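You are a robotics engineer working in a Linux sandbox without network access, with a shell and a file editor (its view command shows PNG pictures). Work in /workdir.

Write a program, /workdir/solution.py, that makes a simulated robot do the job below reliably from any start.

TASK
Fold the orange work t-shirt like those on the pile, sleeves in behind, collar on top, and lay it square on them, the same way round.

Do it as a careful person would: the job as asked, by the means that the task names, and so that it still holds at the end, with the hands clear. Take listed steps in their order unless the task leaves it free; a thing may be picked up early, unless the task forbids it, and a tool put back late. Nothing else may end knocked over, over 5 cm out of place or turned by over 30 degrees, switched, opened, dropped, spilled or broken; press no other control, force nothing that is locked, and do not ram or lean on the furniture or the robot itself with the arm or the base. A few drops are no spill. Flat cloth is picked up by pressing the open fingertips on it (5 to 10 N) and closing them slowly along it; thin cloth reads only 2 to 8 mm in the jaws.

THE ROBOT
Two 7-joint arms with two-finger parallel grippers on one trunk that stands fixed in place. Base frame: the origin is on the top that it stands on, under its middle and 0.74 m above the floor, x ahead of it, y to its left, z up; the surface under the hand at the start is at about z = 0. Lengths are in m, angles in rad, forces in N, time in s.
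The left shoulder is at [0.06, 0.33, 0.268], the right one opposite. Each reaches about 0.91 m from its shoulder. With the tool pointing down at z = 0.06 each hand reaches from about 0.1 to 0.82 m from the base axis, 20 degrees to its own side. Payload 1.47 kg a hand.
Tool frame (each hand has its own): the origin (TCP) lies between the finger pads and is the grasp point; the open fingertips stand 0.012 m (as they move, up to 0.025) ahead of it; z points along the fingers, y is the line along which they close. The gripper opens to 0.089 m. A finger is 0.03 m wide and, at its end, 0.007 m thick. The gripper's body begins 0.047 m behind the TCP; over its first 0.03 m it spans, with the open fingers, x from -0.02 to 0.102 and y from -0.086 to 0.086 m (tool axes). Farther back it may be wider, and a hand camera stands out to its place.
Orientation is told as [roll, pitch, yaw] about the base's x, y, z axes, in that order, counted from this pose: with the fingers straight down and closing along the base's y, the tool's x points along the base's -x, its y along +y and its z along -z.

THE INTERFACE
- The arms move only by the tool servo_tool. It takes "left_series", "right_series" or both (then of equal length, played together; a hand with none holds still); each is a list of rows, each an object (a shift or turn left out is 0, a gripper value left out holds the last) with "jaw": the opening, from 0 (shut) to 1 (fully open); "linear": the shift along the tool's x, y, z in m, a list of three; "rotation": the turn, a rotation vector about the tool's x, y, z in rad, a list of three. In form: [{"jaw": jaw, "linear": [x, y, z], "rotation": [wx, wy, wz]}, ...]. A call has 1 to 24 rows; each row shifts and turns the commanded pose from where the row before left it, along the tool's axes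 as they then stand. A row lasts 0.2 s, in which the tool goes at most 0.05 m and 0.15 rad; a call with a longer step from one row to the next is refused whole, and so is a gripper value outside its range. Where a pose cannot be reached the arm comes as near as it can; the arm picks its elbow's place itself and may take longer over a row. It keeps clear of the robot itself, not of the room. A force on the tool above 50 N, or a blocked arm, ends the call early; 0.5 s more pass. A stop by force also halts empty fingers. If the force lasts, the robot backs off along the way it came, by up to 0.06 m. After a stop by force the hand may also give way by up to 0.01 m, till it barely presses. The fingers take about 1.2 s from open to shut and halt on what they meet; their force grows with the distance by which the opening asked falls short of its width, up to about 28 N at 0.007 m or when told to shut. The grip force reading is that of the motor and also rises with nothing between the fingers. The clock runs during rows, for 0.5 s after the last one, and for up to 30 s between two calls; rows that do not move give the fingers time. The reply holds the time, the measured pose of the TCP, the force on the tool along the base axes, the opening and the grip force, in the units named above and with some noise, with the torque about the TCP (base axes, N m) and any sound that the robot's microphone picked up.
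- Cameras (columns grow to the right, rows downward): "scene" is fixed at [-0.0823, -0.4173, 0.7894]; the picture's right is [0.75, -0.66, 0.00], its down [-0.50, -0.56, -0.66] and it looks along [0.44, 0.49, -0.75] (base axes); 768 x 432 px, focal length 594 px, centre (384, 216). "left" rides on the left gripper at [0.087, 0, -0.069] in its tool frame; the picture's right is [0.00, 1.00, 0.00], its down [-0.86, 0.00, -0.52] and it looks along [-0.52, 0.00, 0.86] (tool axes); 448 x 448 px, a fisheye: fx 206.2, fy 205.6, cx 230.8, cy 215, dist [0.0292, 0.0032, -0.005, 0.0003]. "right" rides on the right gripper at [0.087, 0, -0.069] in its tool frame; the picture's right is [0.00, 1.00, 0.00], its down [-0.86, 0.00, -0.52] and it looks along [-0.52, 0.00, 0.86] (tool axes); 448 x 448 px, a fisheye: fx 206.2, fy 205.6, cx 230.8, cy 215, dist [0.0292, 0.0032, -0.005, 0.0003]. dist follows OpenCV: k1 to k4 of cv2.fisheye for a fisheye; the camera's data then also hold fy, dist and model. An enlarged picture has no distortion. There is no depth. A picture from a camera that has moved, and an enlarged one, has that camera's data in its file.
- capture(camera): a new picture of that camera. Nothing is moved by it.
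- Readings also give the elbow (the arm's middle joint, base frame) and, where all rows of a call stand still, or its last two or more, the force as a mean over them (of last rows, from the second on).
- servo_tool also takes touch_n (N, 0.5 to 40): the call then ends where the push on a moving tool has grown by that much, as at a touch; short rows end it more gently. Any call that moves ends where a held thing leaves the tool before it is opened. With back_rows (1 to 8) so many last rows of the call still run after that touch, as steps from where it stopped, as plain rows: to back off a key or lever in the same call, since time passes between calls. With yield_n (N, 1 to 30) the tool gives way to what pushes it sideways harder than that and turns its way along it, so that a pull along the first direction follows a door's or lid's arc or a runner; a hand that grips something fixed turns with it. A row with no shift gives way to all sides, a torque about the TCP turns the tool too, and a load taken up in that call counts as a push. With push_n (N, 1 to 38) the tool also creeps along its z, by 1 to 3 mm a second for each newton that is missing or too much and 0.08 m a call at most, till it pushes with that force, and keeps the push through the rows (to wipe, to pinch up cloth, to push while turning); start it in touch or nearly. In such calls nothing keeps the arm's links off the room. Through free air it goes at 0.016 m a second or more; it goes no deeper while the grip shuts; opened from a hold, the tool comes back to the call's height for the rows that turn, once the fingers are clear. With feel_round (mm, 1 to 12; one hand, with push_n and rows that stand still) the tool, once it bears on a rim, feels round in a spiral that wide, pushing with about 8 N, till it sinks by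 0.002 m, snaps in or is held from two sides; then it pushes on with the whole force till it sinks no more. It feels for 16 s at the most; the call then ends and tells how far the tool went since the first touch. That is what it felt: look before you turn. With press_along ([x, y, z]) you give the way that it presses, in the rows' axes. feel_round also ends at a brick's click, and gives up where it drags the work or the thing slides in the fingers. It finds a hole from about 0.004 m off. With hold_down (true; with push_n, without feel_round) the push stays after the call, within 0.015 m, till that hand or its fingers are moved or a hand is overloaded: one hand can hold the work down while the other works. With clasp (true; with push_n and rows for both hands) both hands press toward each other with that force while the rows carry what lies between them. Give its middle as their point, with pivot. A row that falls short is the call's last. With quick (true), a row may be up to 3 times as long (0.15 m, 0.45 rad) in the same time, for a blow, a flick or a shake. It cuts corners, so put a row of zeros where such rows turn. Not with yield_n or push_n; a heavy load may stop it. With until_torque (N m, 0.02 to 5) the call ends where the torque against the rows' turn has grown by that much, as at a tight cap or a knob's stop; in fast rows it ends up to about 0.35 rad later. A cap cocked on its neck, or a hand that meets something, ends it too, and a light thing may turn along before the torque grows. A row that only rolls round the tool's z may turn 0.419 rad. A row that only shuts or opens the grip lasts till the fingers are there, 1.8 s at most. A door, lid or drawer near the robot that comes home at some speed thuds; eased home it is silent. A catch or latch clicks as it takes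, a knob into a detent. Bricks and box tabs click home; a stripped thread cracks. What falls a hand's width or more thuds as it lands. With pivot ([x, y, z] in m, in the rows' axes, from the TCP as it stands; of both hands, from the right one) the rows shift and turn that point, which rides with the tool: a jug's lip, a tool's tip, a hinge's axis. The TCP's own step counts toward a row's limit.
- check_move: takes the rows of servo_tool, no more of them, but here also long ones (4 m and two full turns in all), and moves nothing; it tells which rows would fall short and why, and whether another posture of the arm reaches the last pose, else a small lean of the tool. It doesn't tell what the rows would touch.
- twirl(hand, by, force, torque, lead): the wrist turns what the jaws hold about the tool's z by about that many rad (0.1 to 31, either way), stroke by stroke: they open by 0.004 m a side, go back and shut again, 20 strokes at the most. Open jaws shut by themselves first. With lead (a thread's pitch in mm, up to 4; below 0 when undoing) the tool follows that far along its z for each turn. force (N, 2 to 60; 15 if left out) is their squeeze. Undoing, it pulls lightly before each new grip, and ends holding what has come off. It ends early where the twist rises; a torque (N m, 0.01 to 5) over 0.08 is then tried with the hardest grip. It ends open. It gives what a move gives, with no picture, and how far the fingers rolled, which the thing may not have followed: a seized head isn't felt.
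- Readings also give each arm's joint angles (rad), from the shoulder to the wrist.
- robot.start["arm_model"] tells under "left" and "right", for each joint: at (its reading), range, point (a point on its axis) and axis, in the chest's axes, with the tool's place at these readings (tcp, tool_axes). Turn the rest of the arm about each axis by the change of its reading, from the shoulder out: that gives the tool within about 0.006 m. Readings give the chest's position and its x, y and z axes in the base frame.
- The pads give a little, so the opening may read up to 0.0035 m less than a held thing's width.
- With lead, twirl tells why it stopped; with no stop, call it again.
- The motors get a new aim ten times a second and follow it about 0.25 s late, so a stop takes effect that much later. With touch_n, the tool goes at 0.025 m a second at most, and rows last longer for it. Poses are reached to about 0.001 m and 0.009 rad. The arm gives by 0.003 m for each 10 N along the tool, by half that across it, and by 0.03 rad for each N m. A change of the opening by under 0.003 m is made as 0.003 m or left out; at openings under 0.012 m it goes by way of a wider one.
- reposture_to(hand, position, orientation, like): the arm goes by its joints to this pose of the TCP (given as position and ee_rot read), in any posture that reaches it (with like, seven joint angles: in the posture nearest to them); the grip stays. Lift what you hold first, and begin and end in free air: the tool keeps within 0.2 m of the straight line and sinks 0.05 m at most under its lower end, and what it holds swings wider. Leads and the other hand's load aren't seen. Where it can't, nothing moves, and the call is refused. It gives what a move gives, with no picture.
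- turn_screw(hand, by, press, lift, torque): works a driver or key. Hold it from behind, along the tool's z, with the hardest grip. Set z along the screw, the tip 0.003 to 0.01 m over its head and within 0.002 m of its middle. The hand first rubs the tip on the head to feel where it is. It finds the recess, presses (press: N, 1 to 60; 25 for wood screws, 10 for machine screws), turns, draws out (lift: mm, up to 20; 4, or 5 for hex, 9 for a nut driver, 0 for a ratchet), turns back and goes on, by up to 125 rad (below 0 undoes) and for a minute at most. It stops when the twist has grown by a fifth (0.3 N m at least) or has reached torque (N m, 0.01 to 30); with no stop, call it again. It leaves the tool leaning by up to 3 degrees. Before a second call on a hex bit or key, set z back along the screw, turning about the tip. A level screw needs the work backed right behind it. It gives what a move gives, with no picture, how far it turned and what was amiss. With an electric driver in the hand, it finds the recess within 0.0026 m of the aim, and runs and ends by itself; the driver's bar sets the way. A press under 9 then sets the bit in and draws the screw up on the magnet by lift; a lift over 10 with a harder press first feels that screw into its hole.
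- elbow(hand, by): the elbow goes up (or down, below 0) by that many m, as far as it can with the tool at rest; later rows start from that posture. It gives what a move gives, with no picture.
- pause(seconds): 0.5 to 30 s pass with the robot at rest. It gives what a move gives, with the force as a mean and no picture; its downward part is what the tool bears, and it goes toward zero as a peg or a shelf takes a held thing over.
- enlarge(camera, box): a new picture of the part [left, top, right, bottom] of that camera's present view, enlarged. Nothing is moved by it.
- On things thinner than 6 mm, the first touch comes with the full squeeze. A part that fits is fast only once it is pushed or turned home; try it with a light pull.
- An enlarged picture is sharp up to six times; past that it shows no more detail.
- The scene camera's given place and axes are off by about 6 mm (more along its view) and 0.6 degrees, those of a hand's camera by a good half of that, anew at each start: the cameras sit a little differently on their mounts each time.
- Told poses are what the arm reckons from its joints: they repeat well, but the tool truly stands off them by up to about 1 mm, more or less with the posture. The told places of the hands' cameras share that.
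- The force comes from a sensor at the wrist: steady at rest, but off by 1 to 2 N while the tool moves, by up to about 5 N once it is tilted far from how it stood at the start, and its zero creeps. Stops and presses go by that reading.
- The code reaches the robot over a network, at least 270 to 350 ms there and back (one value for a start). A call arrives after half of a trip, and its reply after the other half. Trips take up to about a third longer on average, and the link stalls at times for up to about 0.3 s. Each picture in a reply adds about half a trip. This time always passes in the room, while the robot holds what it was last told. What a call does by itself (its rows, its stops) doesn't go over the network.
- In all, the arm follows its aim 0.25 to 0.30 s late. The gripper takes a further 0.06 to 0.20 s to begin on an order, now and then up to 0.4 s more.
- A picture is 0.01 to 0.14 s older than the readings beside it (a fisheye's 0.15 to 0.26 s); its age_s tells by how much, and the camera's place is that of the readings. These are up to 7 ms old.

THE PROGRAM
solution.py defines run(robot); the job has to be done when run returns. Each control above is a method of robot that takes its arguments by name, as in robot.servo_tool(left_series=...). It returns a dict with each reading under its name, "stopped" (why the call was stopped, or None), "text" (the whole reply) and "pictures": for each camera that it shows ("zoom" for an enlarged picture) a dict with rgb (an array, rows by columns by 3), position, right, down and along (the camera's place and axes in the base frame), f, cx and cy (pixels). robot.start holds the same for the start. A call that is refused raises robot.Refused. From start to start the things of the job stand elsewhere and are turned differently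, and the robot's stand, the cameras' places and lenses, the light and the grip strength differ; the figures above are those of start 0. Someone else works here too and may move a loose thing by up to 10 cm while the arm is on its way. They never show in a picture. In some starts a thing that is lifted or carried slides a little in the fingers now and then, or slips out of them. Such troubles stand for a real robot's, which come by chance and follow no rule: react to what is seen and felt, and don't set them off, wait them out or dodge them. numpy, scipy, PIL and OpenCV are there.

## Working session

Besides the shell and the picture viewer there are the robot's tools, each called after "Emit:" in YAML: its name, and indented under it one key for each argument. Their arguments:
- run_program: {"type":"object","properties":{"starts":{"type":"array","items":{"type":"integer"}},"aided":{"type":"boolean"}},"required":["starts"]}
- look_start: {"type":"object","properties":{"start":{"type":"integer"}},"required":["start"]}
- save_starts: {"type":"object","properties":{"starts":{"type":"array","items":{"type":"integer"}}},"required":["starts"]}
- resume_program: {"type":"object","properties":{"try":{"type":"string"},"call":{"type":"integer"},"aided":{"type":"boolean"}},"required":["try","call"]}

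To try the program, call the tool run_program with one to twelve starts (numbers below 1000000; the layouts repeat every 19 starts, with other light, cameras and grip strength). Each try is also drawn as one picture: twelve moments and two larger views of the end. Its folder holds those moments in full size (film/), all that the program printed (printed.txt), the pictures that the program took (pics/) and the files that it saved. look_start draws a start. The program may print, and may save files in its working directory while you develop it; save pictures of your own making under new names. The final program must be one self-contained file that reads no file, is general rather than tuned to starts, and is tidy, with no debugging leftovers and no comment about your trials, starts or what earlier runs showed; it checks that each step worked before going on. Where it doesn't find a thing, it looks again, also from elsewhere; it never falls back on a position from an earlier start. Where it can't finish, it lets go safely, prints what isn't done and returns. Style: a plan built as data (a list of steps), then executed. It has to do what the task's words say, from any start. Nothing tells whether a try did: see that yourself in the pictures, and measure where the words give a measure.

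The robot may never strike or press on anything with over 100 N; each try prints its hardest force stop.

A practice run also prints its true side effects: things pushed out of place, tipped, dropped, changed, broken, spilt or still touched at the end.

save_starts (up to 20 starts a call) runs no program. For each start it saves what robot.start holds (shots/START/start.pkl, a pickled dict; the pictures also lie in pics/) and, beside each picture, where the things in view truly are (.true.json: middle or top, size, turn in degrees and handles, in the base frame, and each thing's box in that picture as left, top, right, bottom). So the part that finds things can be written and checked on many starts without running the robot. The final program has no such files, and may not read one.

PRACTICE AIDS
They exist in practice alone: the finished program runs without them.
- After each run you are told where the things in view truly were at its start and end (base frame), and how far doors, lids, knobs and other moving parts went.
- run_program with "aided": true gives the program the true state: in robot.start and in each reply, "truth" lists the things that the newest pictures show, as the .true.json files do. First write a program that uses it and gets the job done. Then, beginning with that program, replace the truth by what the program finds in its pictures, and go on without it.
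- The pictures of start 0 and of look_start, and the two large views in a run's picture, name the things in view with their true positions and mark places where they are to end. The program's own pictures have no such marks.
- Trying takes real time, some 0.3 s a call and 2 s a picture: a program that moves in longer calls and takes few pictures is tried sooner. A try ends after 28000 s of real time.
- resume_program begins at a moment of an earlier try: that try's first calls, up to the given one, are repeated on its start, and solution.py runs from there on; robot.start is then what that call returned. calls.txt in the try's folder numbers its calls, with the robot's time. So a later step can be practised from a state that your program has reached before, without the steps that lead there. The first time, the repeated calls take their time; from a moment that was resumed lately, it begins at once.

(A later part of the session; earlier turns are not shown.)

```bash
cd /workdir; cat dev/e5.py; cat dev/e6.py; cat dev/keys.py; cat dev/tops.py; cat dev/last.py; cat dev/pp.py; cat dev/mont.py
```

```text
H = PI / 2
def grab(A, spots, gap=0.04, floor=0.0, lift=0.03):
    """hands stand above; two calls so that the press is logged"""
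    poses = {}
    for h, xy in spots.items():
        R = A.cmd[h][1]; z = floor + tip(gap); top = max(A.cmd[h][0][2] - z, 0.02)
        poses[h] = [(at(xy, z + dz), R, gap) for dz in (0.66 * top + 0.004, 0.33 * top + 0.008, 0.01, 0.004, 0.0)]
    A.play(poses); A.show("pressed")
    for h, xy in spots.items():
        R = A.cmd[h][1]
        ws = [w for w in (0.07, 0.055, 0.04) if w < gap - 0.005]
        ps = [(at(xy, floor + tip(w)), R, w) for w in ws]
        z = floor + tip(min(gap, 0.04))
        poses[h] = ps + [(at(xy, z), R, 0.0), (at(xy, z + 0.002), R, 0.0), (at(xy, z + 0.012), R, 0.0), (at(xy, z + lift), R, 0.0)]
    A.play(poses); A.show("grabbed")
def tuck(A, yl, yr, up, k, extra, xf=0.56):
    def both(pts, **kw):
        go2(A, left=[((p[0], yl, p[1]), H) for p in pts], right=[((p[-2], yr, p[-1]), H) for p in pts], **kw)
    xe = xf - k + 0.03 - extra
    both([(xf - 0.23, k + 0.23, xf - 0.23, k + 0.23 + up), (xf, k, xf, k + up), (xe, 0.03, xe - up, 0.03)], step=0.035)
    A.show("tucked")
def release(A, hands, gap=0.04, back=None):
    return {h: [(None, None, gap), (A.cmd[h][0] + (0, 0, 0.1) if back is None else A.cmd[h][0] + at(0.015 * back, 0.02),)] for h in hands}
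def run(robot):
    A = Arms(robot); var = variant(robot); say("variant", var)
    survey(A)
    PL = shirt_outline(A.look("left"))
    s = corner_on(PL, A.truth["own_corners"][2])
    pile = Front(A.look("right"), 0.036, (0.2, -0.6), (1, 0)); print("PILE", pile)
    g, t = edge_spot(PL, s["i"], 0.18, 0.018)
    ys = near_yaw(ang(t) + H, PI + 0.3)
    go2(A, right=[(at(g, 0.12), ys, 0.04), (at(g, 0.045), ys)], left=[((0.3, 0.15, 0.36), 2.6)])
    A.nip({"right": g})
    go2(A, step=0.04, right=[((0.5, -0.19, 0.16), ys - 0.4), ((0.55, -0.16, 0.34), 2.3)]); A.show("pulled")
    P = shirt_outline(A.look("left"))
    b = corner_on(P, A.truth["own_corners"][1])
    g, t = edge_spot(P, b["i"], -0.1, 0.016); yaw = near_yaw(ang(t) + H, 2.7); print(b, g, yaw)
    go2(A, left=[(at(g + [0.02, 0.02], 0.2), yaw, 0.04), (at(g, 0.09), yaw)]); A.show("over B")
    P = shirt_outline(A.look("left")); b = corner_on(P, b["p"])
    g2, t = edge_spot(P, b["i"], -0.1, 0.016); print(g, g2)
    A.nip({"left": g2 if np.linalg.norm(g2 - g) < 0.025 else g})
    yl = 0.36; yr = yl - 0.586; up = 0.064
    go2(A, left=[((0.3, 0.15, 0.22), 2.0), ((0.34, yl - 0.07, 0.42), H), ((0.33, yl, 0.60), H)],
        right=[((0.45, -0.2, 0.38), 1.9), ((0.36, yr, 0.5), H), ((0.33, yr, 0.60 + up), H)])
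    A.show("hung")
    tuck(A, yl, yr, up, 0.333, 0.0, 0.575)
    go2(A, right=[(A.cmd["right"][0], H, 0.04), (A.cmd["right"][0] + (0, 0, 0.1), H), ((0.40, -0.2, 0.30), H)])
    F = Front(A.look("right"), 0.005, (0.42, -0.03), (0, -1)); print("PASS1", F)
    half = 0.142
    p1 = F.world(F.ends(-half)[1] - 0.016, -half); yaw = near_yaw(ang(F.u), H)
    go2(A, right=[(at(p1, 0.1), yaw), (at(p1, 0.05), yaw)])
    A.nip({"right": p1})
    span = np.linalg.norm(p1 - A.cmd["left"][0][:2]) + 0.005; print("span", span)
    yr = yl - span
    go2(A, left=[((0.40, yl, 0.2), H), ((0.33, yl, 0.60), H)], right=[((0.40, yr, 0.2), H), ((0.33, yr, 0.60), H)]); A.show("hung2"); A.look("scene")
    k, extra = [(0.333, 0.0), (0.333, 0.02), (0.32, 0.03), (0.325, 0.015)][var % 4]
    tuck(A, yl, yr, 0.0, k, extra, 0.575)
    go2(A, left=[(A.cmd["left"][0], H, 0.04), (A.cmd["left"][0] + (0, 0, 0.1), H), ((0.40, 0.38, 0.36), 2.6)],
        right=[(A.cmd["right"][0], H, 0.04), (A.cmd["right"][0] + (0, 0, 0.1), H), ((0.45, -0.03, 0.42), PI)])
    F = Front(A.look("right"), 0.005, (0.42, -0.03), (0, -1)); print("PASS2", F); A.show("strip")
    us = F.local(F.top)[0] - 0.365
    v0, v1 = F.sides(us)
    L = 0.365
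    if var < 3:
        gl = (us, (v0 + v1) / 2); g = F.world(*gl); gap = (0.04, 0.085, 0.06)[var]
        yaw = near_yaw(ang(F.u) + H, 2 * PI)
        go2(A, right=[((0.42, -0.02, 0.25), 4.7), (at(g, 0.12), yaw, gap), (at(g, 0.055), yaw)], left=[((0.33, 0.5, 0.36), 2.6)])
        grab(A, {"right": g}, gap, 0.001)
        lead = g + F.u * (0.3 if var == 2 else 0.08)
        go2(A, step=0.035, right=[(at(lead, 0.36), yaw), (at(lead, 0.48), yaw)]); A.show("lifted"); A.look("scene"); A.look("left")
        yaw_end = yaw + wrap(ang(pile.u) - ang(F.u), H) - 2 * PI
        go2(A, step=0.035, right=[((0.45, -0.25, 0.48), (yaw + yaw_end) / 2), ((0.45, -0.4, 0.48), yaw_end)])
        goal = pile.world(-0.103, 0); d = -pile.u; kind = "hang"
    else:
        gf, gn = F.world(us, v1 - 0.017), F.world(us, v0 + 0.017); yaw = near_yaw(ang(F.u) + H, PI)
        go2(A, left=[((0.52, 0.28, 0.25), yaw), (at(gf, 0.1), yaw), (at(gf, 0.05), yaw)], right=[(at(gn + (0.02, -0.08), 0.25), yaw), (at(gn, 0.1), yaw), (at(gn, 0.05), yaw)])
        grab(A, {"left": gf, "right": gn}, 0.04, 0.001)
        c, w, a0 = (gf + gn) / 2, np.linalg.norm(gf - gn) / 2, ang(gf - gn)
        pts = [(c + 0.14 * F.u, 0.25, a0), (c + 0.16 * F.u, 0.42, a0 + 0.2), ((0.48, -0.1), 0.43, 0.8), ((0.54, -0.1), 0.43, 1.2), ((0.61, -0.1), 0.41, H), ((0.25, -0.1), 0.035, H)]
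        go2(A, step=0.035, **{h: [(at(np.array(p) + sg * w * vec(a), z), yaw + a - a0) for p, z, a in pts] for h, sg in (("left", 1), ("right", -1))}); A.show("halved"); A.look("scene")
        y = 1.5 * PI
        go2(A, left=[(A.cmd["left"][0], y, 0.04), (A.cmd["left"][0] + (-0.01, 0, 0.1), y), ((0.33, 0.3, 0.3), 4.0)],
            right=[(A.cmd["right"][0], y, 0.04), (A.cmd["right"][0] + (-0.01, 0, 0.1), y), ((0.44, -0.12, 0.38), PI)])
        F = Front(A.look("right"), 0.012, (0.35, -0.1), (1, 0)); print("FOLDED", F); A.show("folded")
        u0 = F.ends(0)[0]; ut = F.local(F.top)[0]; um = (u0 + ut - 0.02) / 2; v0, v1 = F.sides(um); vm = (v0 + v1) / 2
        how, hgt = {3: ("spine", 1), 4: ("spine", 0.22), 5: ("collar", 1), 6: ("side", 0.16), 7: ("side", 1), 8: ("corner", 0.10), 9: ("side", 0.09), 10: ("side", 0.23), 11: ("spine", 0.13)}[var]
        gl, dl, gap, L = {"spine": ((u0 + 0.012, vm), (-1, 0), 0.05, 0.365), "collar": ((ut - 0.05, vm), (1, 0), 0.07, 0.33), "side": ((um, v0 + 0.012), (0, -1), 0.05, 0.28),
                          "corner": ((u0 + 0.022, F.sides(u0 + 0.03)[0] + 0.022), (-0.7, -0.7), 0.06, 0.45)}[how]
        g = F.world(*gl); d0 = unit(F.world(*dl) - F.c); d = unit(pile.world(*dl) - pile.c)
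        yaw = near_yaw(ang(d0) + H, 2.6)
        go2(A, right=[(at(g, 0.14), yaw, gap), (at(g, 0.06), yaw)])
        grab(A, {"right": g}, gap, 0.004)
        yaw_end = yaw + wrap(ang(pile.u) - ang(F.u), 0)
        goal = pile.world(gl[0] - (u0 + ut) / 2 + 0.08, gl[1] - vm)
        kind = "hang" if hgt == 1 else "drag"
        if kind == "hang":
            go2(A, step=0.035, right=[(at(g - 0.6 * L * d0, L), yaw), (at(g - 0.6 * L * d0, L + 0.11), yaw)]); A.show("lifted"); A.look("scene"); A.look("left")
    if kind == "hang":
        go2(A, step=0.035, right=[(at(goal - (L + 0.02) * d, L + 0.09), yaw_end)]); A.show("over"); A.look("scene")
        go2(A, step=0.025, right=[(at(goal - (L + 0.01) * d, L + 0.05), yaw_end), (at(goal - 0.02 * d, 0.075), yaw_end), (at(goal, 0.07), yaw_end)])
    elif how == "spine":
        go2(A, step=0.03, right=[(at(g + 0.5 * hgt * F.u + (0, -0.05), hgt), yaw + 0.4), ((0.42, -0.35, hgt), yaw + 0.9), (at(goal - 0.40 * d + (0, 0.06), hgt), yaw_end + 0.7), (at(goal - 0.3 * d, hgt), yaw_end + 0.2)]); A.show("over"); A.look("scene")
        go2(A, step=0.025, right=[(at(goal - (hgt - 0.05) * d, hgt), yaw_end), (at(goal, 0.07), yaw_end)])
    else:
        go2(A, step=0.03, right=[(at(g + (0, -0.03), hgt), yaw), (at(goal - 0.33 * unit(d + (0, -0.5)) + (0.03, 0), hgt), yaw_end)]); A.show("over"); A.look("scene")
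        go2(A, step=0.025, right=[(at(goal - (hgt - 0.05) * d, hgt), yaw_end), (at(goal, 0.07), yaw_end)])
    A.show("placed"); A.look("scene")
    p = A.cmd["right"][0]; m = pile.world(0.11, 0)
    go2(A, right=[(p, yaw_end, 0.05), (p + at(0.01 * d, 0.08), yaw_end), (at(m, 0.40), PI)])
    pic = A.look("right"); A.show("end"); A.look("scene")
    robot.enlarge(camera="right", box=[90, 30, 370, 310])
    print("END", Front(pic, 0.05, pile.c, pile.u))
H = PI / 2
def truth(A, tag):
    r = A.robot.capture(camera="right")
    print(tag, [(t["centre"], t["yaw"], t["tilt"]) for t in r["truth"] if "folded" in t["name"]], "F", A.last["right_force"], A.last["right_position"])
    return r["pictures"]["right"]
def run(robot):
    A = Arms(robot); var = variant(robot); say("variant", var)
    survey(A)
    pile = Front(truth(A, "start"), 0.036, (0.2, -0.6), (1, 0)); c = pile.world(0.078, 0)
    if var < 2:
        w = (0.0, FULL)[var]; z = 0.039 + tip(w)
        A.go(right=[(at(c, 0.1), rot(PI), w), (at(c, z + 0.01),)])
        A.go(right=[(at(c, z - 0.015),)], opts=dict(touch_n=(10, 5)[var])); A.sync(["right"]); A.show("touch")
        p = A.cmd["right"][0] - (0, 0, 0.002)
        for d in ((0.05, 0), (0.1, 0), (0.1, -0.06)):
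            A.go(step=0.015, right=[(p + at(d, 0),)]); truth(A, "drag")
    else:
        d, half, lean, dist = {2: (pile.u, 0.186, 0.0, 0.15), 3: (pile.u, 0.186, 0.5, 0.15), 4: (-perp(pile.u), 0.143, 0.4, 0.12), 5: (-pile.u, 0.186, 0.4, 0.09)}[var]
        if var == 4: c = c + 0.02 * pile.u
        yaw = near_yaw(ang(d), 2.4); R = rot(yaw, lean * d)
        z = 0.006 + 0.012 * np.cos(lean) + 0.015 * np.sin(lean)
        p = at(c - (half + 0.04) * d, z)
        A.go(right=[(p + (0, 0, 0.12), R, FULL), (p + (0, 0, 0.02),), (p,)]); truth(A, "behind")
        for k in (0.03, 0.06, 0.1, 0.04 + dist):
            A.go(step=0.015, right=[(p + at(k * d, 0),)]); truth(A, "push %.2f" % k)
    A.go(right=[(A.cmd["right"][0] + (0, 0, 0.1),), (at(c + (0.1, 0), 0.4), rot(PI))]); truth(A, "end")
import pickle,sys
d={}
for v,n in enumerate(sys.argv[1:]):
    s=pickle.load(open('/workdir/shots/%s/start.pkl'%n,'rb')); d[tuple(s['left_position'][:2]+s['right_position'][:2])]=v
assert len(d)==len(sys.argv)-1
print('KEYS =',d)
print('def variant(robot):\n    k = np.array(list(robot.start["left_position"][:2]) + list(robot.start["right_position"][:2]))\n    return KEYS[min(KEYS, key=lambda q: np.abs(k - q).sum())]')
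import sys, glob; sys.path.insert(0,'/workdir/dev')
from vis import *
# usage: tops.py res cols [x0,x1,y0,y1] file-globs...
res=float(sys.argv[1]); cols=int(sys.argv[2]); x0,x1,y0,y1=eval(sys.argv[3])
ims=[]
for g in sys.argv[4:]:
    for f in sorted(glob.glob('/workdir/runs/'+g.replace(':','/pics/')+'*.png')):
        im=grid(ortho(load(f),0.003,x0,x1,y0,y1,res),x1,y1,res); cv2.putText(im,f.split('runs/')[1].replace('/pics/',':')[:-4],(30,30),0,0.5,(255,255,255),1); ims.append(im)
while len(ims)%cols: ims.append(ims[0]*0)
save('/workdir/tmp/o.jpg',np.vstack([np.hstack(ims[i:i+cols]) for i in range(0,len(ims),cols)]))
import sys, glob, subprocess
# usage: last.py res cols box run cam starts...
res, cols, box, run, cam = sys.argv[1:6]
a=[]
for s in sys.argv[6:]:
    f=sorted(glob.glob('/workdir/runs/%s_start%s/pics/*_%s.png'%(run,s,cam)))[-1]
    a.append('%s_start%s:%s'%(run,s,f.split('/')[-1][:-4]))
subprocess.run(['python3','/workdir/dev/tops.py',res,cols,box]+a)
import sys, glob
from PIL import Image, ImageDraw, ImageOps
# usage: pp.py height width run:prefix ...
H=int(sys.argv[1]); WW=int(sys.argv[2]); x=y=0; items=[]
for g in sys.argv[3:]:
  for f in sorted(glob.glob('/workdir/runs/'+g.replace(':','/pics/')+'*.png')):
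    im = Image.open(f).convert('RGB'); im = im.resize((im.width * H // im.height, H), Image.LANCZOS)
    im = im.point(lambda v: min(255, int(255*(v/235)**0.85)))
    if x + im.width > WW: x = 0; y += H
    ImageDraw.Draw(im).text((4, 4), f.split('runs/')[1].replace('/pics/',':')[:-4], fill=(255, 255, 0))
    items.append((im, x, y)); x += im.width
W = Image.new('RGB', (max(x+im.width for im,x,y in items), y + H))
for im, x, y in items: W.paste(im, (x, y))
W.save('/workdir/tmp/o.jpg', quality=88)
import sys, glob, os
from PIL import Image, ImageDraw
# usage: mont.py run [first call] [last call] [height] [width]
d = sorted(glob.glob("/workdir/runs/" + sys.argv[1]))[0]
a = int(sys.argv[2]) if len(sys.argv) > 2 else 1
b = int(sys.argv[3]) if len(sys.argv) > 3 else 9999
H = int(sys.argv[4]) if len(sys.argv) > 4 else 400
WW = int(sys.argv[5]) if len(sys.argv) > 5 else 1600
fs = [f for f in sorted(glob.glob(d + '/pics/*.png')) if a <= int(os.path.basename(f)[:3]) <= b]
x = y = 0; items = []
for f in fs:
    im = Image.open(f).convert('RGB'); im = im.resize((im.width * H // im.height, H), Image.LANCZOS)
    if x + im.width > WW: x = 0; y += H
    ImageDraw.Draw(im).text((4, 4), os.path.basename(f)[:-4], fill=(255, 255, 0))
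    items.append((im, x, y)); x += im.width
W = Image.new('RGB', (WW, y + H))
for im, x, y in items: W.paste(im, (x, y))
W.save('/workdir/tmp/o.jpg', quality=88)
```

View /workdir/start0/pics/000_scene.png

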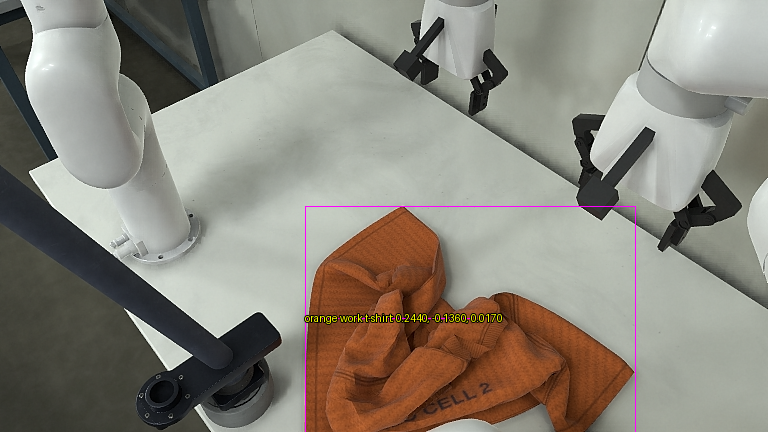

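```bash
cd /workdir; cat dev/e4.py; cat dev/vis.py; cat dev/tpl.py; for s in 0 10 11 12 13 14 16 17 3 4 5 8; do echo $s $(grep variant runs/009_start$s/printed.txt) $(ls runs/009_start$s/pics | grep png | tr '\n' ' '); done
```

```text
def finish(A, y=(0.3, -0.08)):
    A.go(**{h: [(None, None, 0.04), (A.cmd[h][0] + [0, 0, 0.12],), ((0.42, yy, 0.42), rot(PI), FULL)] for h, yy in zip(HANDS, y)})
    A.show("end"); A.look("scene"); A.look("left"); A.look("right")
def run(robot):
    A = Arms(robot); var = variant(robot); say("variant", var)
    survey(A)
    PL = shirt_outline(A.look("left"))
    a = corner_on(PL, A.truth["own_corners"][0]); s = corner_on(PL, A.truth["own_corners"][2])
    d = {3: 0.02, 4: 0.02, 5: 0.02, 7: 0.02, 8: 0.215, 9: 0.10}.get(var, 0.18)
    g, t = edge_spot(PL, s["i"], d, 0.018)
    ys = near_yaw(ang(t) + PI / 2, PI + 0.3)
    if var == 5:
        ga, ta = edge_spot(PL, a["i"], 0.025, 0.018); ya = near_yaw(ang(ta) + PI / 2, PI)
        go2(A, left=[(at(ga, 0.12), ya, 0.04), (at(ga, 0.045), ya)], right=[(at(g, 0.12), ys, 0.04), (at(g, 0.045), ys)])
        A.nip({"left": ga, "right": g})
        go2(A, step=0.03, left=[((0.50, 0.3, 0.08), ya + 0.3), ((0.55, 0.5, 0.04), ya + 0.5)], right=[((0.52, -0.27, 0.08), ys - 0.2), ((0.56, -0.25, 0.04), ys - 0.4)])
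        A.show("stretched"); return finish(A)
    if var == 10:
        c = np.array(A.truth["own_corners"][3][:2]) + [-0.02, -0.02]
        go2(A, left=[(at(c, 0.15), PI, 0.0), (at(c, 0.07), PI)], right=[((0.45, -0.35, 0.3), PI)])
        go2(A, left=[(at(c, 0.025), PI)], opts=dict(touch_n=5)); A.sync(["left"]); A.show("pinned")
        g, t = edge_spot(PL, s["i"], 0.02, 0.018); ys = near_yaw(ang(t) + PI / 2, PI + 0.3)
        go2(A, right=[(at(g, 0.12), ys, 0.04), (at(g, 0.045), ys)]); A.nip({"right": g})
        go2(A, step=0.02, right=[(at(g + [0.14, -0.04], 0.05), ys + 0.5)]); A.show("pulled")
        return finish(A, (0.1, -0.3))
    go2(A, right=[(at(g, 0.12), ys, 0.04), (at(g, 0.045), ys)], left=[((0.3, 0.12, 0.36), 2.6)])
    A.nip({"right": g})
    if var == 4:
        go2(A, step=0.03, right=[((0.58, -0.33, 0.05), ys + 0.6)]); return finish(A, (0.1, -0.3))
    if var == 6:
        go2(A, step=0.04, right=[((0.32, -0.1, 0.2), ys), ((0.3, 0.05, 0.42), ys), ((0.5, -0.3, 0.04), ys + 0.3)]); return finish(A, (0.1, -0.3))
    if var == 7:
        go2(A, step=0.04, right=[((0.36, -0.15, 0.25), ys), ((0.32, 0.08, 0.5), ys), ((0.55, -0.35, 0.04), ys + 0.3)]); return finish(A, (0.1, -0.3))
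    zp = 0.42 - 0.8 * d
    go2(A, step=0.04, right=[((0.5, -0.25 + 0.3 * d, 0.15), ys - 0.4), ((0.55, -0.22, zp), 2.3)]); A.show("pulled")
    P = shirt_outline(A.look("left")); A.look("scene")
    b = corner_on(P, A.truth["own_corners"][1])
    db = 0.02 if var in (3, 11) else 0.097
    g, t = edge_spot(P, b["i"], -db, 0.016); yaw = near_yaw(ang(t) + PI / 2, 2.7); print(b, g, yaw)
    go2(A, left=[(at(g + [0.02, 0.02], 0.2), yaw, 0.04), (at(g, 0.09), yaw)]); A.show("over B")
    P = shirt_outline(A.look("left")); b = corner_on(P, b["p"])
    g2, t = edge_spot(P, b["i"], -db, 0.016); print(g, g2)
    A.nip({"left": g2 if np.linalg.norm(g2 - g) < 0.025 else g})
    H = PI / 2
    up = 0.36 - 0.85 * d - (0.24 - db)          # how much farther out the right hand holds
    zl = 0.58 + 0.097 - db
    span = 0.55 + 0.2 * d
    yl = 0.42; yr = yl - span
    go2(A, left=[((0.3, 0.18, 0.22), 2.0), ((0.36, yl - 0.08, 0.42), H), ((0.36, yl - 0.03, zl + 0.03), H)],
        right=[((0.45, -0.18, zp + 0.05), 1.9), ((0.36, yr, 0.45 + up), H), ((0.36, yr, zl + 0.03 + up), H)])
    A.show("hung"); A.look("scene")
    go2(A, left=[((0.36, yl, zl + 0.03), H)]); A.show("stretch"); A.look("scene"); A.look("left"); A.look("right")
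    def both(*pts, **kw):
        go2(A, left=[((p[0], yl, p[1]), H) for p in pts], right=[((p[-2], yr, p[-1]), H) for p in pts], **kw)
    if var in (0, 8):
        k = 0.31 if var == 0 else 0.29
        both((0.33, k + 0.23, 0.33, k + 0.23 + up), (0.56, k, 0.56, k + up), step=0.03); A.show("mid"); A.look("scene"); A.look("left"); A.look("right")
        both((0.56 - k + 0.03, 0.03, 0.56 - k + 0.03 - up, 0.03), step=0.03)
    elif var == 2:
        both((0.22, 0.55, 0.17, 0.62), (0.24, 0.41, 0.22, 0.47), (0.60, 0.03, 0.61, 0.03), step=0.03)
    else:
        both((0.58, zl, 0.58, zl + up), (0.60, zl - 0.16, 0.58, zl - 0.16 + up), step=0.04)
        both((0.25, 0.03, 0.16 if up < 0.09 else 0.14, 0.03), step=0.03)
    A.show("down"); A.look("scene")
    finish(A)
import numpy as np, cv2, json, pickle
def project(pic, P):
    d = P - np.asarray(pic['position'])
    x, y, z = d @ np.asarray(pic['right']), d @ np.asarray(pic['down']), d @ np.asarray(pic['along'])
    fy = pic.get('fy', pic['f'])
    if pic.get('model') == 'fisheye':
        r = np.hypot(x, y) + 1e-12
        t = np.arctan2(r, z); k = pic['dist']
        td = t * (1 + k[0]*t**2 + k[1]*t**4 + k[2]*t**6 + k[3]*t**8)
        u, v = pic['cx'] + pic['f']*td*x/r, pic['cy'] + fy*td*y/r
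        ok = t < 1.25
    else:
        zz = np.maximum(z, 1e-6)
        u, v = pic['cx'] + pic['f']*x/zz, pic['cy'] + fy*y/zz
        ok = z > 0
    return u, v, ok
def ortho(pic, z=0.0, x0=-0.2, x1=0.9, y0=-1.1, y1=0.8, res=0.002):
    xs = np.arange(x1, x0, -res); ys = np.arange(y1, y0, -res)
    X, Y = np.meshgrid(xs, ys, indexing='ij')
    u, v, ok = project(pic, np.stack([X, Y, np.full_like(X, z)], -1))
    u[~ok] = -10
    return cv2.remap(pic['rgb'], u.astype('f4'), v.astype('f4'), cv2.INTER_CUBIC)
def grid(im, x1=0.9, y1=0.8, res=0.002, step=0.1):
    im = im.copy(); h, w = im.shape[:2]
    for x in np.arange(-1, 1.5, step):
        r = int(round((x1-x)/res))
        if 0 <= r < h:
            cv2.putText(im, '%.1f'%x, (0, r), 0, 0.4, (255,255,0), 1)
            for y in np.arange(-1.5, 1.5, step):
                c = int(round((y1-y)/res)); cv2.drawMarker(im, (c, r), (0,255,255), 0, 5)
    for y in np.arange(-1.5, 1.5, step):
        cv2.putText(im, '%.1f'%y, (int(round((y1-y)/res))-10, 12), 0, 0.4, (255,255,0), 1)
    return im
def load(png):
    p = json.load(open(png[:-4]+'.json')); p['rgb'] = cv2.imread(png)[..., ::-1].copy(); return p
def save(name, im): cv2.imwrite(name, im[..., ::-1] if im.ndim == 3 else im)
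import sys; sys.path.insert(0,'/workdir/dev')
from vis import *
def patch(pic,c,yaw,z,hu=0.22,hv=0.19,res=0.0006):
    u=np.arange(hu,-hu,-res); v=np.arange(hv,-hv,-res); U,V=np.meshgrid(u,v,indexing='ij')
    X=c[0]+U*np.cos(yaw)-V*np.sin(yaw); Y=c[1]+U*np.sin(yaw)+V*np.cos(yaw)
    a,b,ok=project(pic,np.stack([X,Y,X*0+z],-1)); a[~ok]=-10
    im=cv2.remap(pic['rgb'],a.astype('f4'),b.astype('f4'),cv2.INTER_CUBIC)
    im=(255*(im/235.)**0.8).clip(0,255).astype('u1')
    for uu in np.arange(-0.5,0.51,0.05):
        for vv in np.arange(-0.2,0.21,0.05):
            cv2.drawMarker(im,(int((hv-vv)/res),int((hu-uu)/res)),(0,255,255),0,5)
    p=lambda uu,vv:(int((hv-vv)/res),int((hu-uu)/res))
    cv2.rectangle(im,p(0.186,0.143),p(-0.186,-0.143),(0,0,255),1)
    return im
if __name__=='__main__':
    a=patch(load('runs/008_start16/pics/004_right.png'),(0.312,-0.628),np.radians(8),0.039)
    b=patch(load('runs/005_start17/pics/004_right.png'),(0.27,-0.658),np.radians(23),0.039)
    c=patch(load('runs/009_start16/pics/032_right.png'),(0.42,-0.05),np.radians(-90),0.005)
    save('tmp/o.jpg',np.hstack([a,b,c]))
0 variant 1 000_left.png 000_right.png 000_scene.png 003_left.png 008_left.png 009_scene.png 011_left.png 016_scene.png 018_scene.png 019_left.png 020_right.png 025_scene.png 028_scene.png 029_left.png 030_right.png
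10 variant 3 000_left.png 000_right.png 000_scene.png 003_left.png 008_left.png 009_scene.png 011_left.png 017_scene.png 019_scene.png 020_left.png 021_right.png 026_scene.png 029_scene.png 030_left.png 031_right.png
11 variant 2 000_left.png 000_right.png 000_scene.png 003_left.png 008_left.png 009_scene.png 011_left.png 015_scene.png 017_scene.png 018_left.png 019_right.png 023_scene.png 026_scene.png 027_left.png 028_right.png
12 variant 10 000_left.png 000_right.png 000_scene.png 003_left.png 013_scene.png 014_left.png 015_right.png
13 variant 11 000_left.png 000_right.png 000_scene.png 003_left.png 008_left.png 009_scene.png 011_left.png 015_scene.png 017_scene.png 018_left.png 019_right.png 023_scene.png 026_scene.png 027_left.png 028_right.png
14 variant 6 000_left.png 000_right.png 000_scene.png 003_left.png 011_scene.png 012_left.png 013_right.png
16 variant 0 000_left.png 000_right.png 000_scene.png 003_left.png 008_left.png 009_scene.png 011_left.png 015_scene.png 017_scene.png 018_left.png 019_right.png 022_scene.png 023_left.png 024_right.png 027_scene.png 030_scene.png 031_left.png 032_right.png
17 variant 5 000_left.png 000_right.png 000_scene.png 003_left.png 010_scene.png 011_left.png 012_right.png
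3 variant 7 000_left.png 000_right.png 000_scene.png 003_left.png 011_scene.png 012_left.png 013_right.png
4 variant 4 000_left.png 000_right.png 000_scene.png 003_left.png 010_scene.png 011_left.png 012_right.png
5 variant 8 000_left.png 000_right.png 000_scene.png 003_left.png 008_left.png 009_scene.png 011_left.png 015_scene.png 017_scene.png 018_left.png 019_right.png 022_scene.png 023_left.png 024_right.png 026_scene.png 029_scene.png 030_left.png 031_right.png
8 variant 9 000_left.png 000_right.png 000_scene.png 003_left.png 008_left.png 009_scene.png 011_left.png 016_scene.png 018_scene.png 019_left.png 020_right.png 024_scene.png 027_scene.png 028_left.png 029_right.png
```

```bash
cd /workdir; cat dev/mock.py dev/kin.py; cat tmp/t2.py; nproc; free -g
```

```text
import sys,os,pickle,importlib.util,numpy as np
sys.path.insert(0,'/workdir/dev'); os.chdir('/workdir/tmp')
import kin, vis
from scipy.spatial.transform import Rotation as Rot
class Mock:
    def __init__(s,n,pics,truths=None):
        s.start=pickle.load(open('/workdir/shots/%d/start.pkl'%n,'rb')); s.r=dict(s.start); s.pics=list(pics); s.truths=truths or []; s.t=0
        s.P={h:(np.array(s.r[h+'_position']),Rot.from_euler('xyz',s.r[h+'_ee_rot']).as_matrix()@kin.DOWN) for h in ('left','right')}; s.calls=0; s.trace=[]
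    def reply(s):
        r=dict(s.r); r['time']=s.t; r['text']=''; r['stopped']=None
        for h,(p,R) in s.P.items(): r[h+'_position']=p.round(4).tolist(); r[h+'_ee_rot']=Rot.from_matrix(R@kin.DOWN).as_euler('xyz').tolist()
        return r
    def servo_tool(s,left_series=None,right_series=None,**kw):
        n=0
        if left_series and right_series: assert len(left_series)==len(right_series)
        for i in range(len(left_series or right_series)):
          for h,rows in (('left',left_series),('right',right_series)):
            if not rows: continue
            assert 1<=len(rows)<=24; n=len(rows); w=rows[i]
            p,R=s.P[h]; l=np.array(w.get('linear',(0,0,0))); v=np.array(w.get('rotation',(0,0,0)))
            assert np.linalg.norm(l)<=0.05 and (np.linalg.norm(v)<=0.15 or (np.hypot(v[0],v[1])<1e-6 and np.linalg.norm(l)<1e-6 and abs(v[2])<0.419)),(l,v)
            s.P[h]=(p+R@l,R@Rot.from_rotvec(v).as_matrix())
            if 'jaw' in w: s.r[h+'_width']=max(w['jaw']*0.0887,0.0035); s.r[h+'_grip_force']=28 if w['jaw']==0 else 0
          s.trace.append(dict(s.P))
        s.t+=0.2*n+0.85; s.calls+=1; return s.reply()
    def capture(s,camera):
        r=s.reply(); s.t+=0.5
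        if camera=='scene' or not s.pics: r['pictures']={camera:s.start['pictures'][camera]}; return r
        f,t=s.pics.pop(0); r['pictures']={camera:vis.load('/workdir/runs/'+f+'.png')}
        if t: r['truth']=[dict(own_corners=t,neck=0,lies_open=0,top_z=0)]
        return r
    def enlarge(s,**k): return s.reply()
    def pause(s,**k): return s.reply()
def solution():
    sp=importlib.util.spec_from_file_location('sol','/workdir/solution.py'); m=importlib.util.module_from_spec(sp); sp.loader.exec_module(m); return m
import numpy as np, pickle
from scipy.spatial.transform import Rotation as Rot
from scipy.optimize import least_squares
DOWN = np.diag([-1.0, 1.0, -1.0])
def rot(roll=0.0, pitch=0.0, yaw=0.0):
    return Rot.from_euler("xyz", [roll, pitch, yaw]).as_matrix() @ DOWN
S = pickle.load(open('/workdir/shots/1/start.pkl','rb'))
def rod(a, t):
    K = np.array([[0,-a[2],a[1]],[a[2],0,-a[0]],[-a[1],a[0],0]])
    return np.eye(3) + np.sin(t)*K + (1-np.cos(t))*K@K
class Arm:
    def __init__(s, h, start=S):
        m = start['arm_model'][h]; c = np.array(start['chest position'])
        s.at = np.array(m['at']); s.rng = np.array(m['range']); s.pt = np.array(m['point'])+c; s.ax = np.array(m['axis']); s.ax/=np.linalg.norm(s.ax,axis=1)[:,None]
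        s.tcp = np.array(m['tcp'])+c; s.R = Rot.from_matrix(np.array(m['tool_axes'])).as_matrix()
    def fk(s, q):
        R, t = np.eye(3), np.zeros(3); pts=[]; axs=[]
        for i in range(7):
            pts.append(R@s.pt[i]+t); axs.append(R@s.ax[i])
            Q = rod(s.ax[i], q[i]-s.at[i]); t = t + R@(s.pt[i]-Q@s.pt[i]); R = R@Q
        return R@s.tcp+t, R@s.R, np.array(pts), np.array(axs)
    def ik(s, p, R, q0, it=100):
        q = np.array(q0, float)
        for _ in range(it):
            P, Q, pts, axs = s.fk(q)
            e = np.r_[p-P, 0.3*Rot.from_matrix(R@Q.T).as_rotvec()]
            if np.linalg.norm(e) < 3e-4: break
            J = np.vstack([np.cross(axs, P-pts).T, 0.3*axs.T])
            dq = J.T@np.linalg.solve(J@J.T+4e-4*np.eye(6), e)
            dq *= min(1, 0.3/np.abs(dq).max())
            q = np.clip(q+dq, s.rng[:,0], s.rng[:,1])
        return q, np.linalg.norm(e)
if __name__ == '__main__':
    np.set_printoptions(precision=3, suppress=True, linewidth=200)
    for h in ('left','right'):
        a = Arm(h); print(h, a.fk(np.zeros(7))); print(a.fk(a.at)[:2], S['arm_model'][h]['tool_axes'])
import sys; sys.path.insert(0,'/workdir/dev')
from mock import *
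for v,n in enumerate([0,4,14,16,11,17,10,3,5,8,12,13]):
    m=solution()
    T=[[0.438, 0.095, 0.002], [0.021, -0.096, 0.002], [0.423, -0.334, 0.002], [0.263, -0.047, 0.07]]; T2=[T[0],[0.08,-0.165,0],T[2],T[3]]
    R='009_start16/pics/'; pile='008_start16/pics/004_right'
    pics=[(R+'003_left',T),(pile,None),(R+'008_left',T2),(R+'011_left',None),(R+'032_right',None),(R+'032_right',None)]+[(pile,None)]*3
    r=Mock(n,pics); m.run(r); print(v,r.calls,round(r.t))
2
               total        used        free      shared  buff/cache   available
Mem:               3           0           3           0           0           3
Swap:              0           0           0
```

```bash
cd /workdir; python3 dev/tops.py 0.0018 3 "[0.05,0.72,-0.45,0.55]" 009_start0:030 009_start8:029 009_start10:031 009_start13:028 009_start11:028 009_start16:032
```

```text
(no output)
```

View /workdir/tmp/o.jpg

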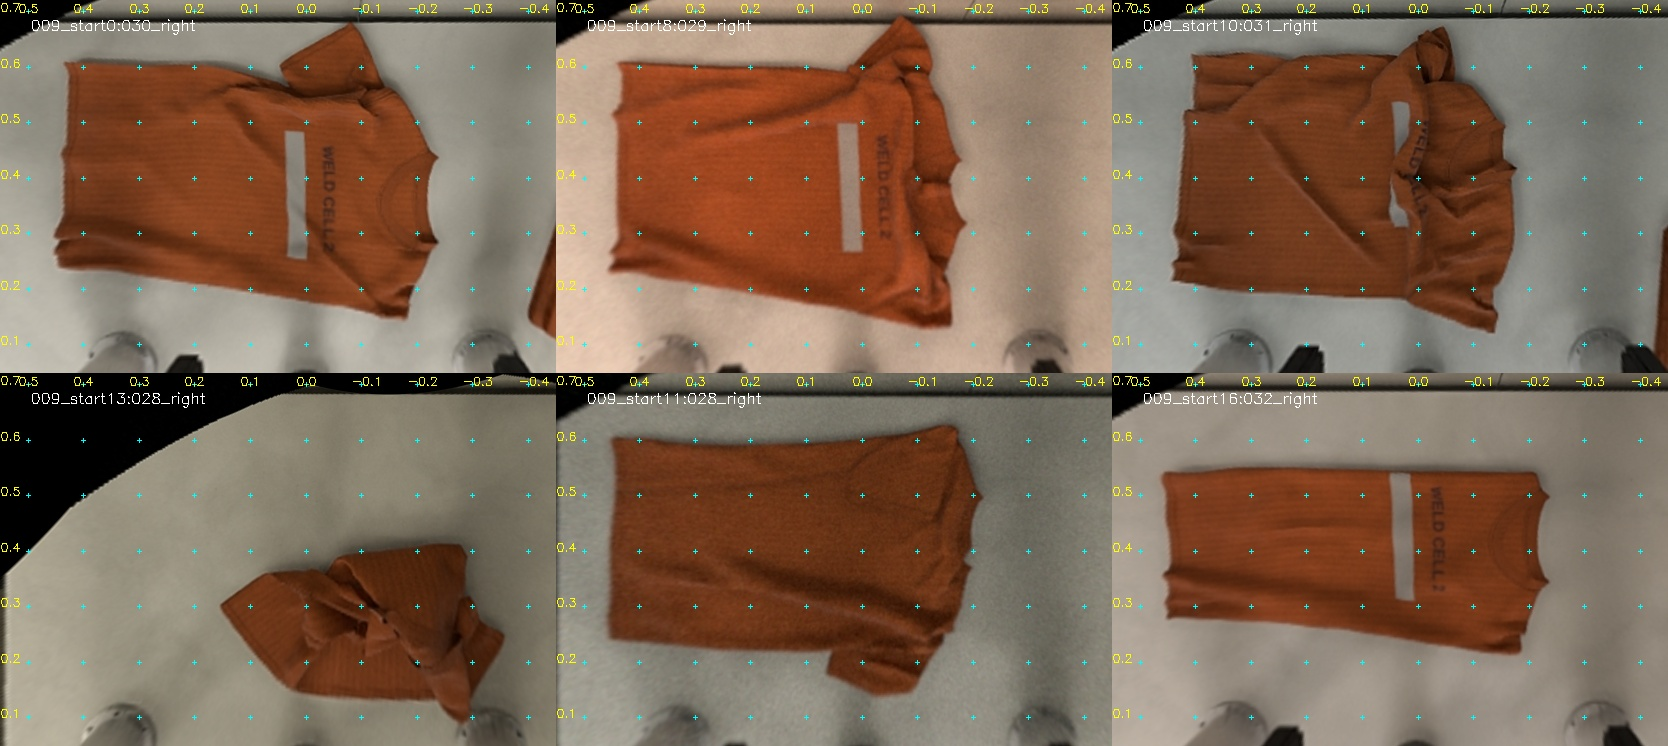

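```bash
cd /workdir; for s in 0 10 11 12 13 14 16 17 3 4 5 8; do echo $s $(grep variant runs/010_start$s/printed.txt) $(ls runs/010_start$s/pics | grep png | grep -v 000 | tr '\n' ' '); done
```

```text
0 variant 0 003_left.png 004_right.png 009_left.png 012_left.png 020_right.png 026_scene.png 031_right.png 039_scene.png 040_left.png 046_scene.png 049_scene.png 051_right.png 052_scene.png 053_zoom.png
10 variant 6 003_left.png 004_right.png 010_left.png 013_left.png 022_right.png
11 variant 4 003_left.png 004_right.png 010_left.png 013_left.png 023_right.png 028_scene.png 034_right.png 043_scene.png 045_right.png 053_scene.png 055_scene.png 057_right.png 058_scene.png 059_zoom.png
12 variant 10 003_left.png 004_right.png 010_left.png 012_left.png 021_right.png 027_scene.png 033_right.png 043_scene.png 046_right.png 053_scene.png 055_scene.png 057_right.png 058_scene.png 059_zoom.png
13 variant 11 003_left.png 004_right.png 009_left.png 012_left.png 021_right.png 027_scene.png 033_right.png 041_scene.png 044_right.png 052_scene.png 054_scene.png 056_right.png 057_scene.png 058_zoom.png
14 variant 2 003_left.png 004_right.png 009_left.png 012_left.png 020_right.png 026_scene.png 031_right.png 039_scene.png 040_left.png 045_scene.png 048_scene.png 051_right.png 052_scene.png 053_zoom.png
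16 variant 3 003_left.png 004_right.png 009_left.png 012_left.png 020_right.png 026_scene.png 031_right.png 039_scene.png 041_right.png 049_scene.png 050_left.png 052_scene.png 054_scene.png 056_right.png 057_scene.png 058_zoom.png
17 variant 5 003_left.png 004_right.png 009_left.png 012_left.png 021_right.png 027_scene.png 033_right.png 042_scene.png 045_right.png 052_scene.png 053_left.png 055_scene.png 057_scene.png 059_right.png 060_scene.png 061_zoom.png
3 variant 7 003_left.png 004_right.png 009_left.png 012_left.png 020_right.png
4 variant 1 003_left.png 004_right.png 010_left.png 013_left.png 022_right.png 027_scene.png 033_right.png 040_scene.png 041_left.png 046_scene.png 049_scene.png 051_right.png 052_scene.png 053_zoom.png
5 variant 8 003_left.png 004_right.png 010_left.png 012_left.png 021_right.png 027_scene.png 032_right.png 041_scene.png 044_right.png 051_scene.png 053_scene.png 055_right.png 056_scene.png 057_zoom.png
8 variant 9 003_left.png 004_right.png 009_left.png 012_left.png 021_right.png 026_scene.png 032_right.png 041_scene.png 044_right.png 050_scene.png 052_scene.png 054_right.png 055_scene.png 056_zoom.png
```

```bash
cd /workdir; python3 dev/tops.py 0.0018 4 "[0.05,0.72,-0.4,0.42]" 010_start10:022 010_start3:020 010_start16:020 010_start16:031 010_start16:041 010_start11:045 010_start12:046 010_start13:044 010_start17:045 010_start5:044 010_start8:044 010_start8:032
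```

```text
(no output)
```

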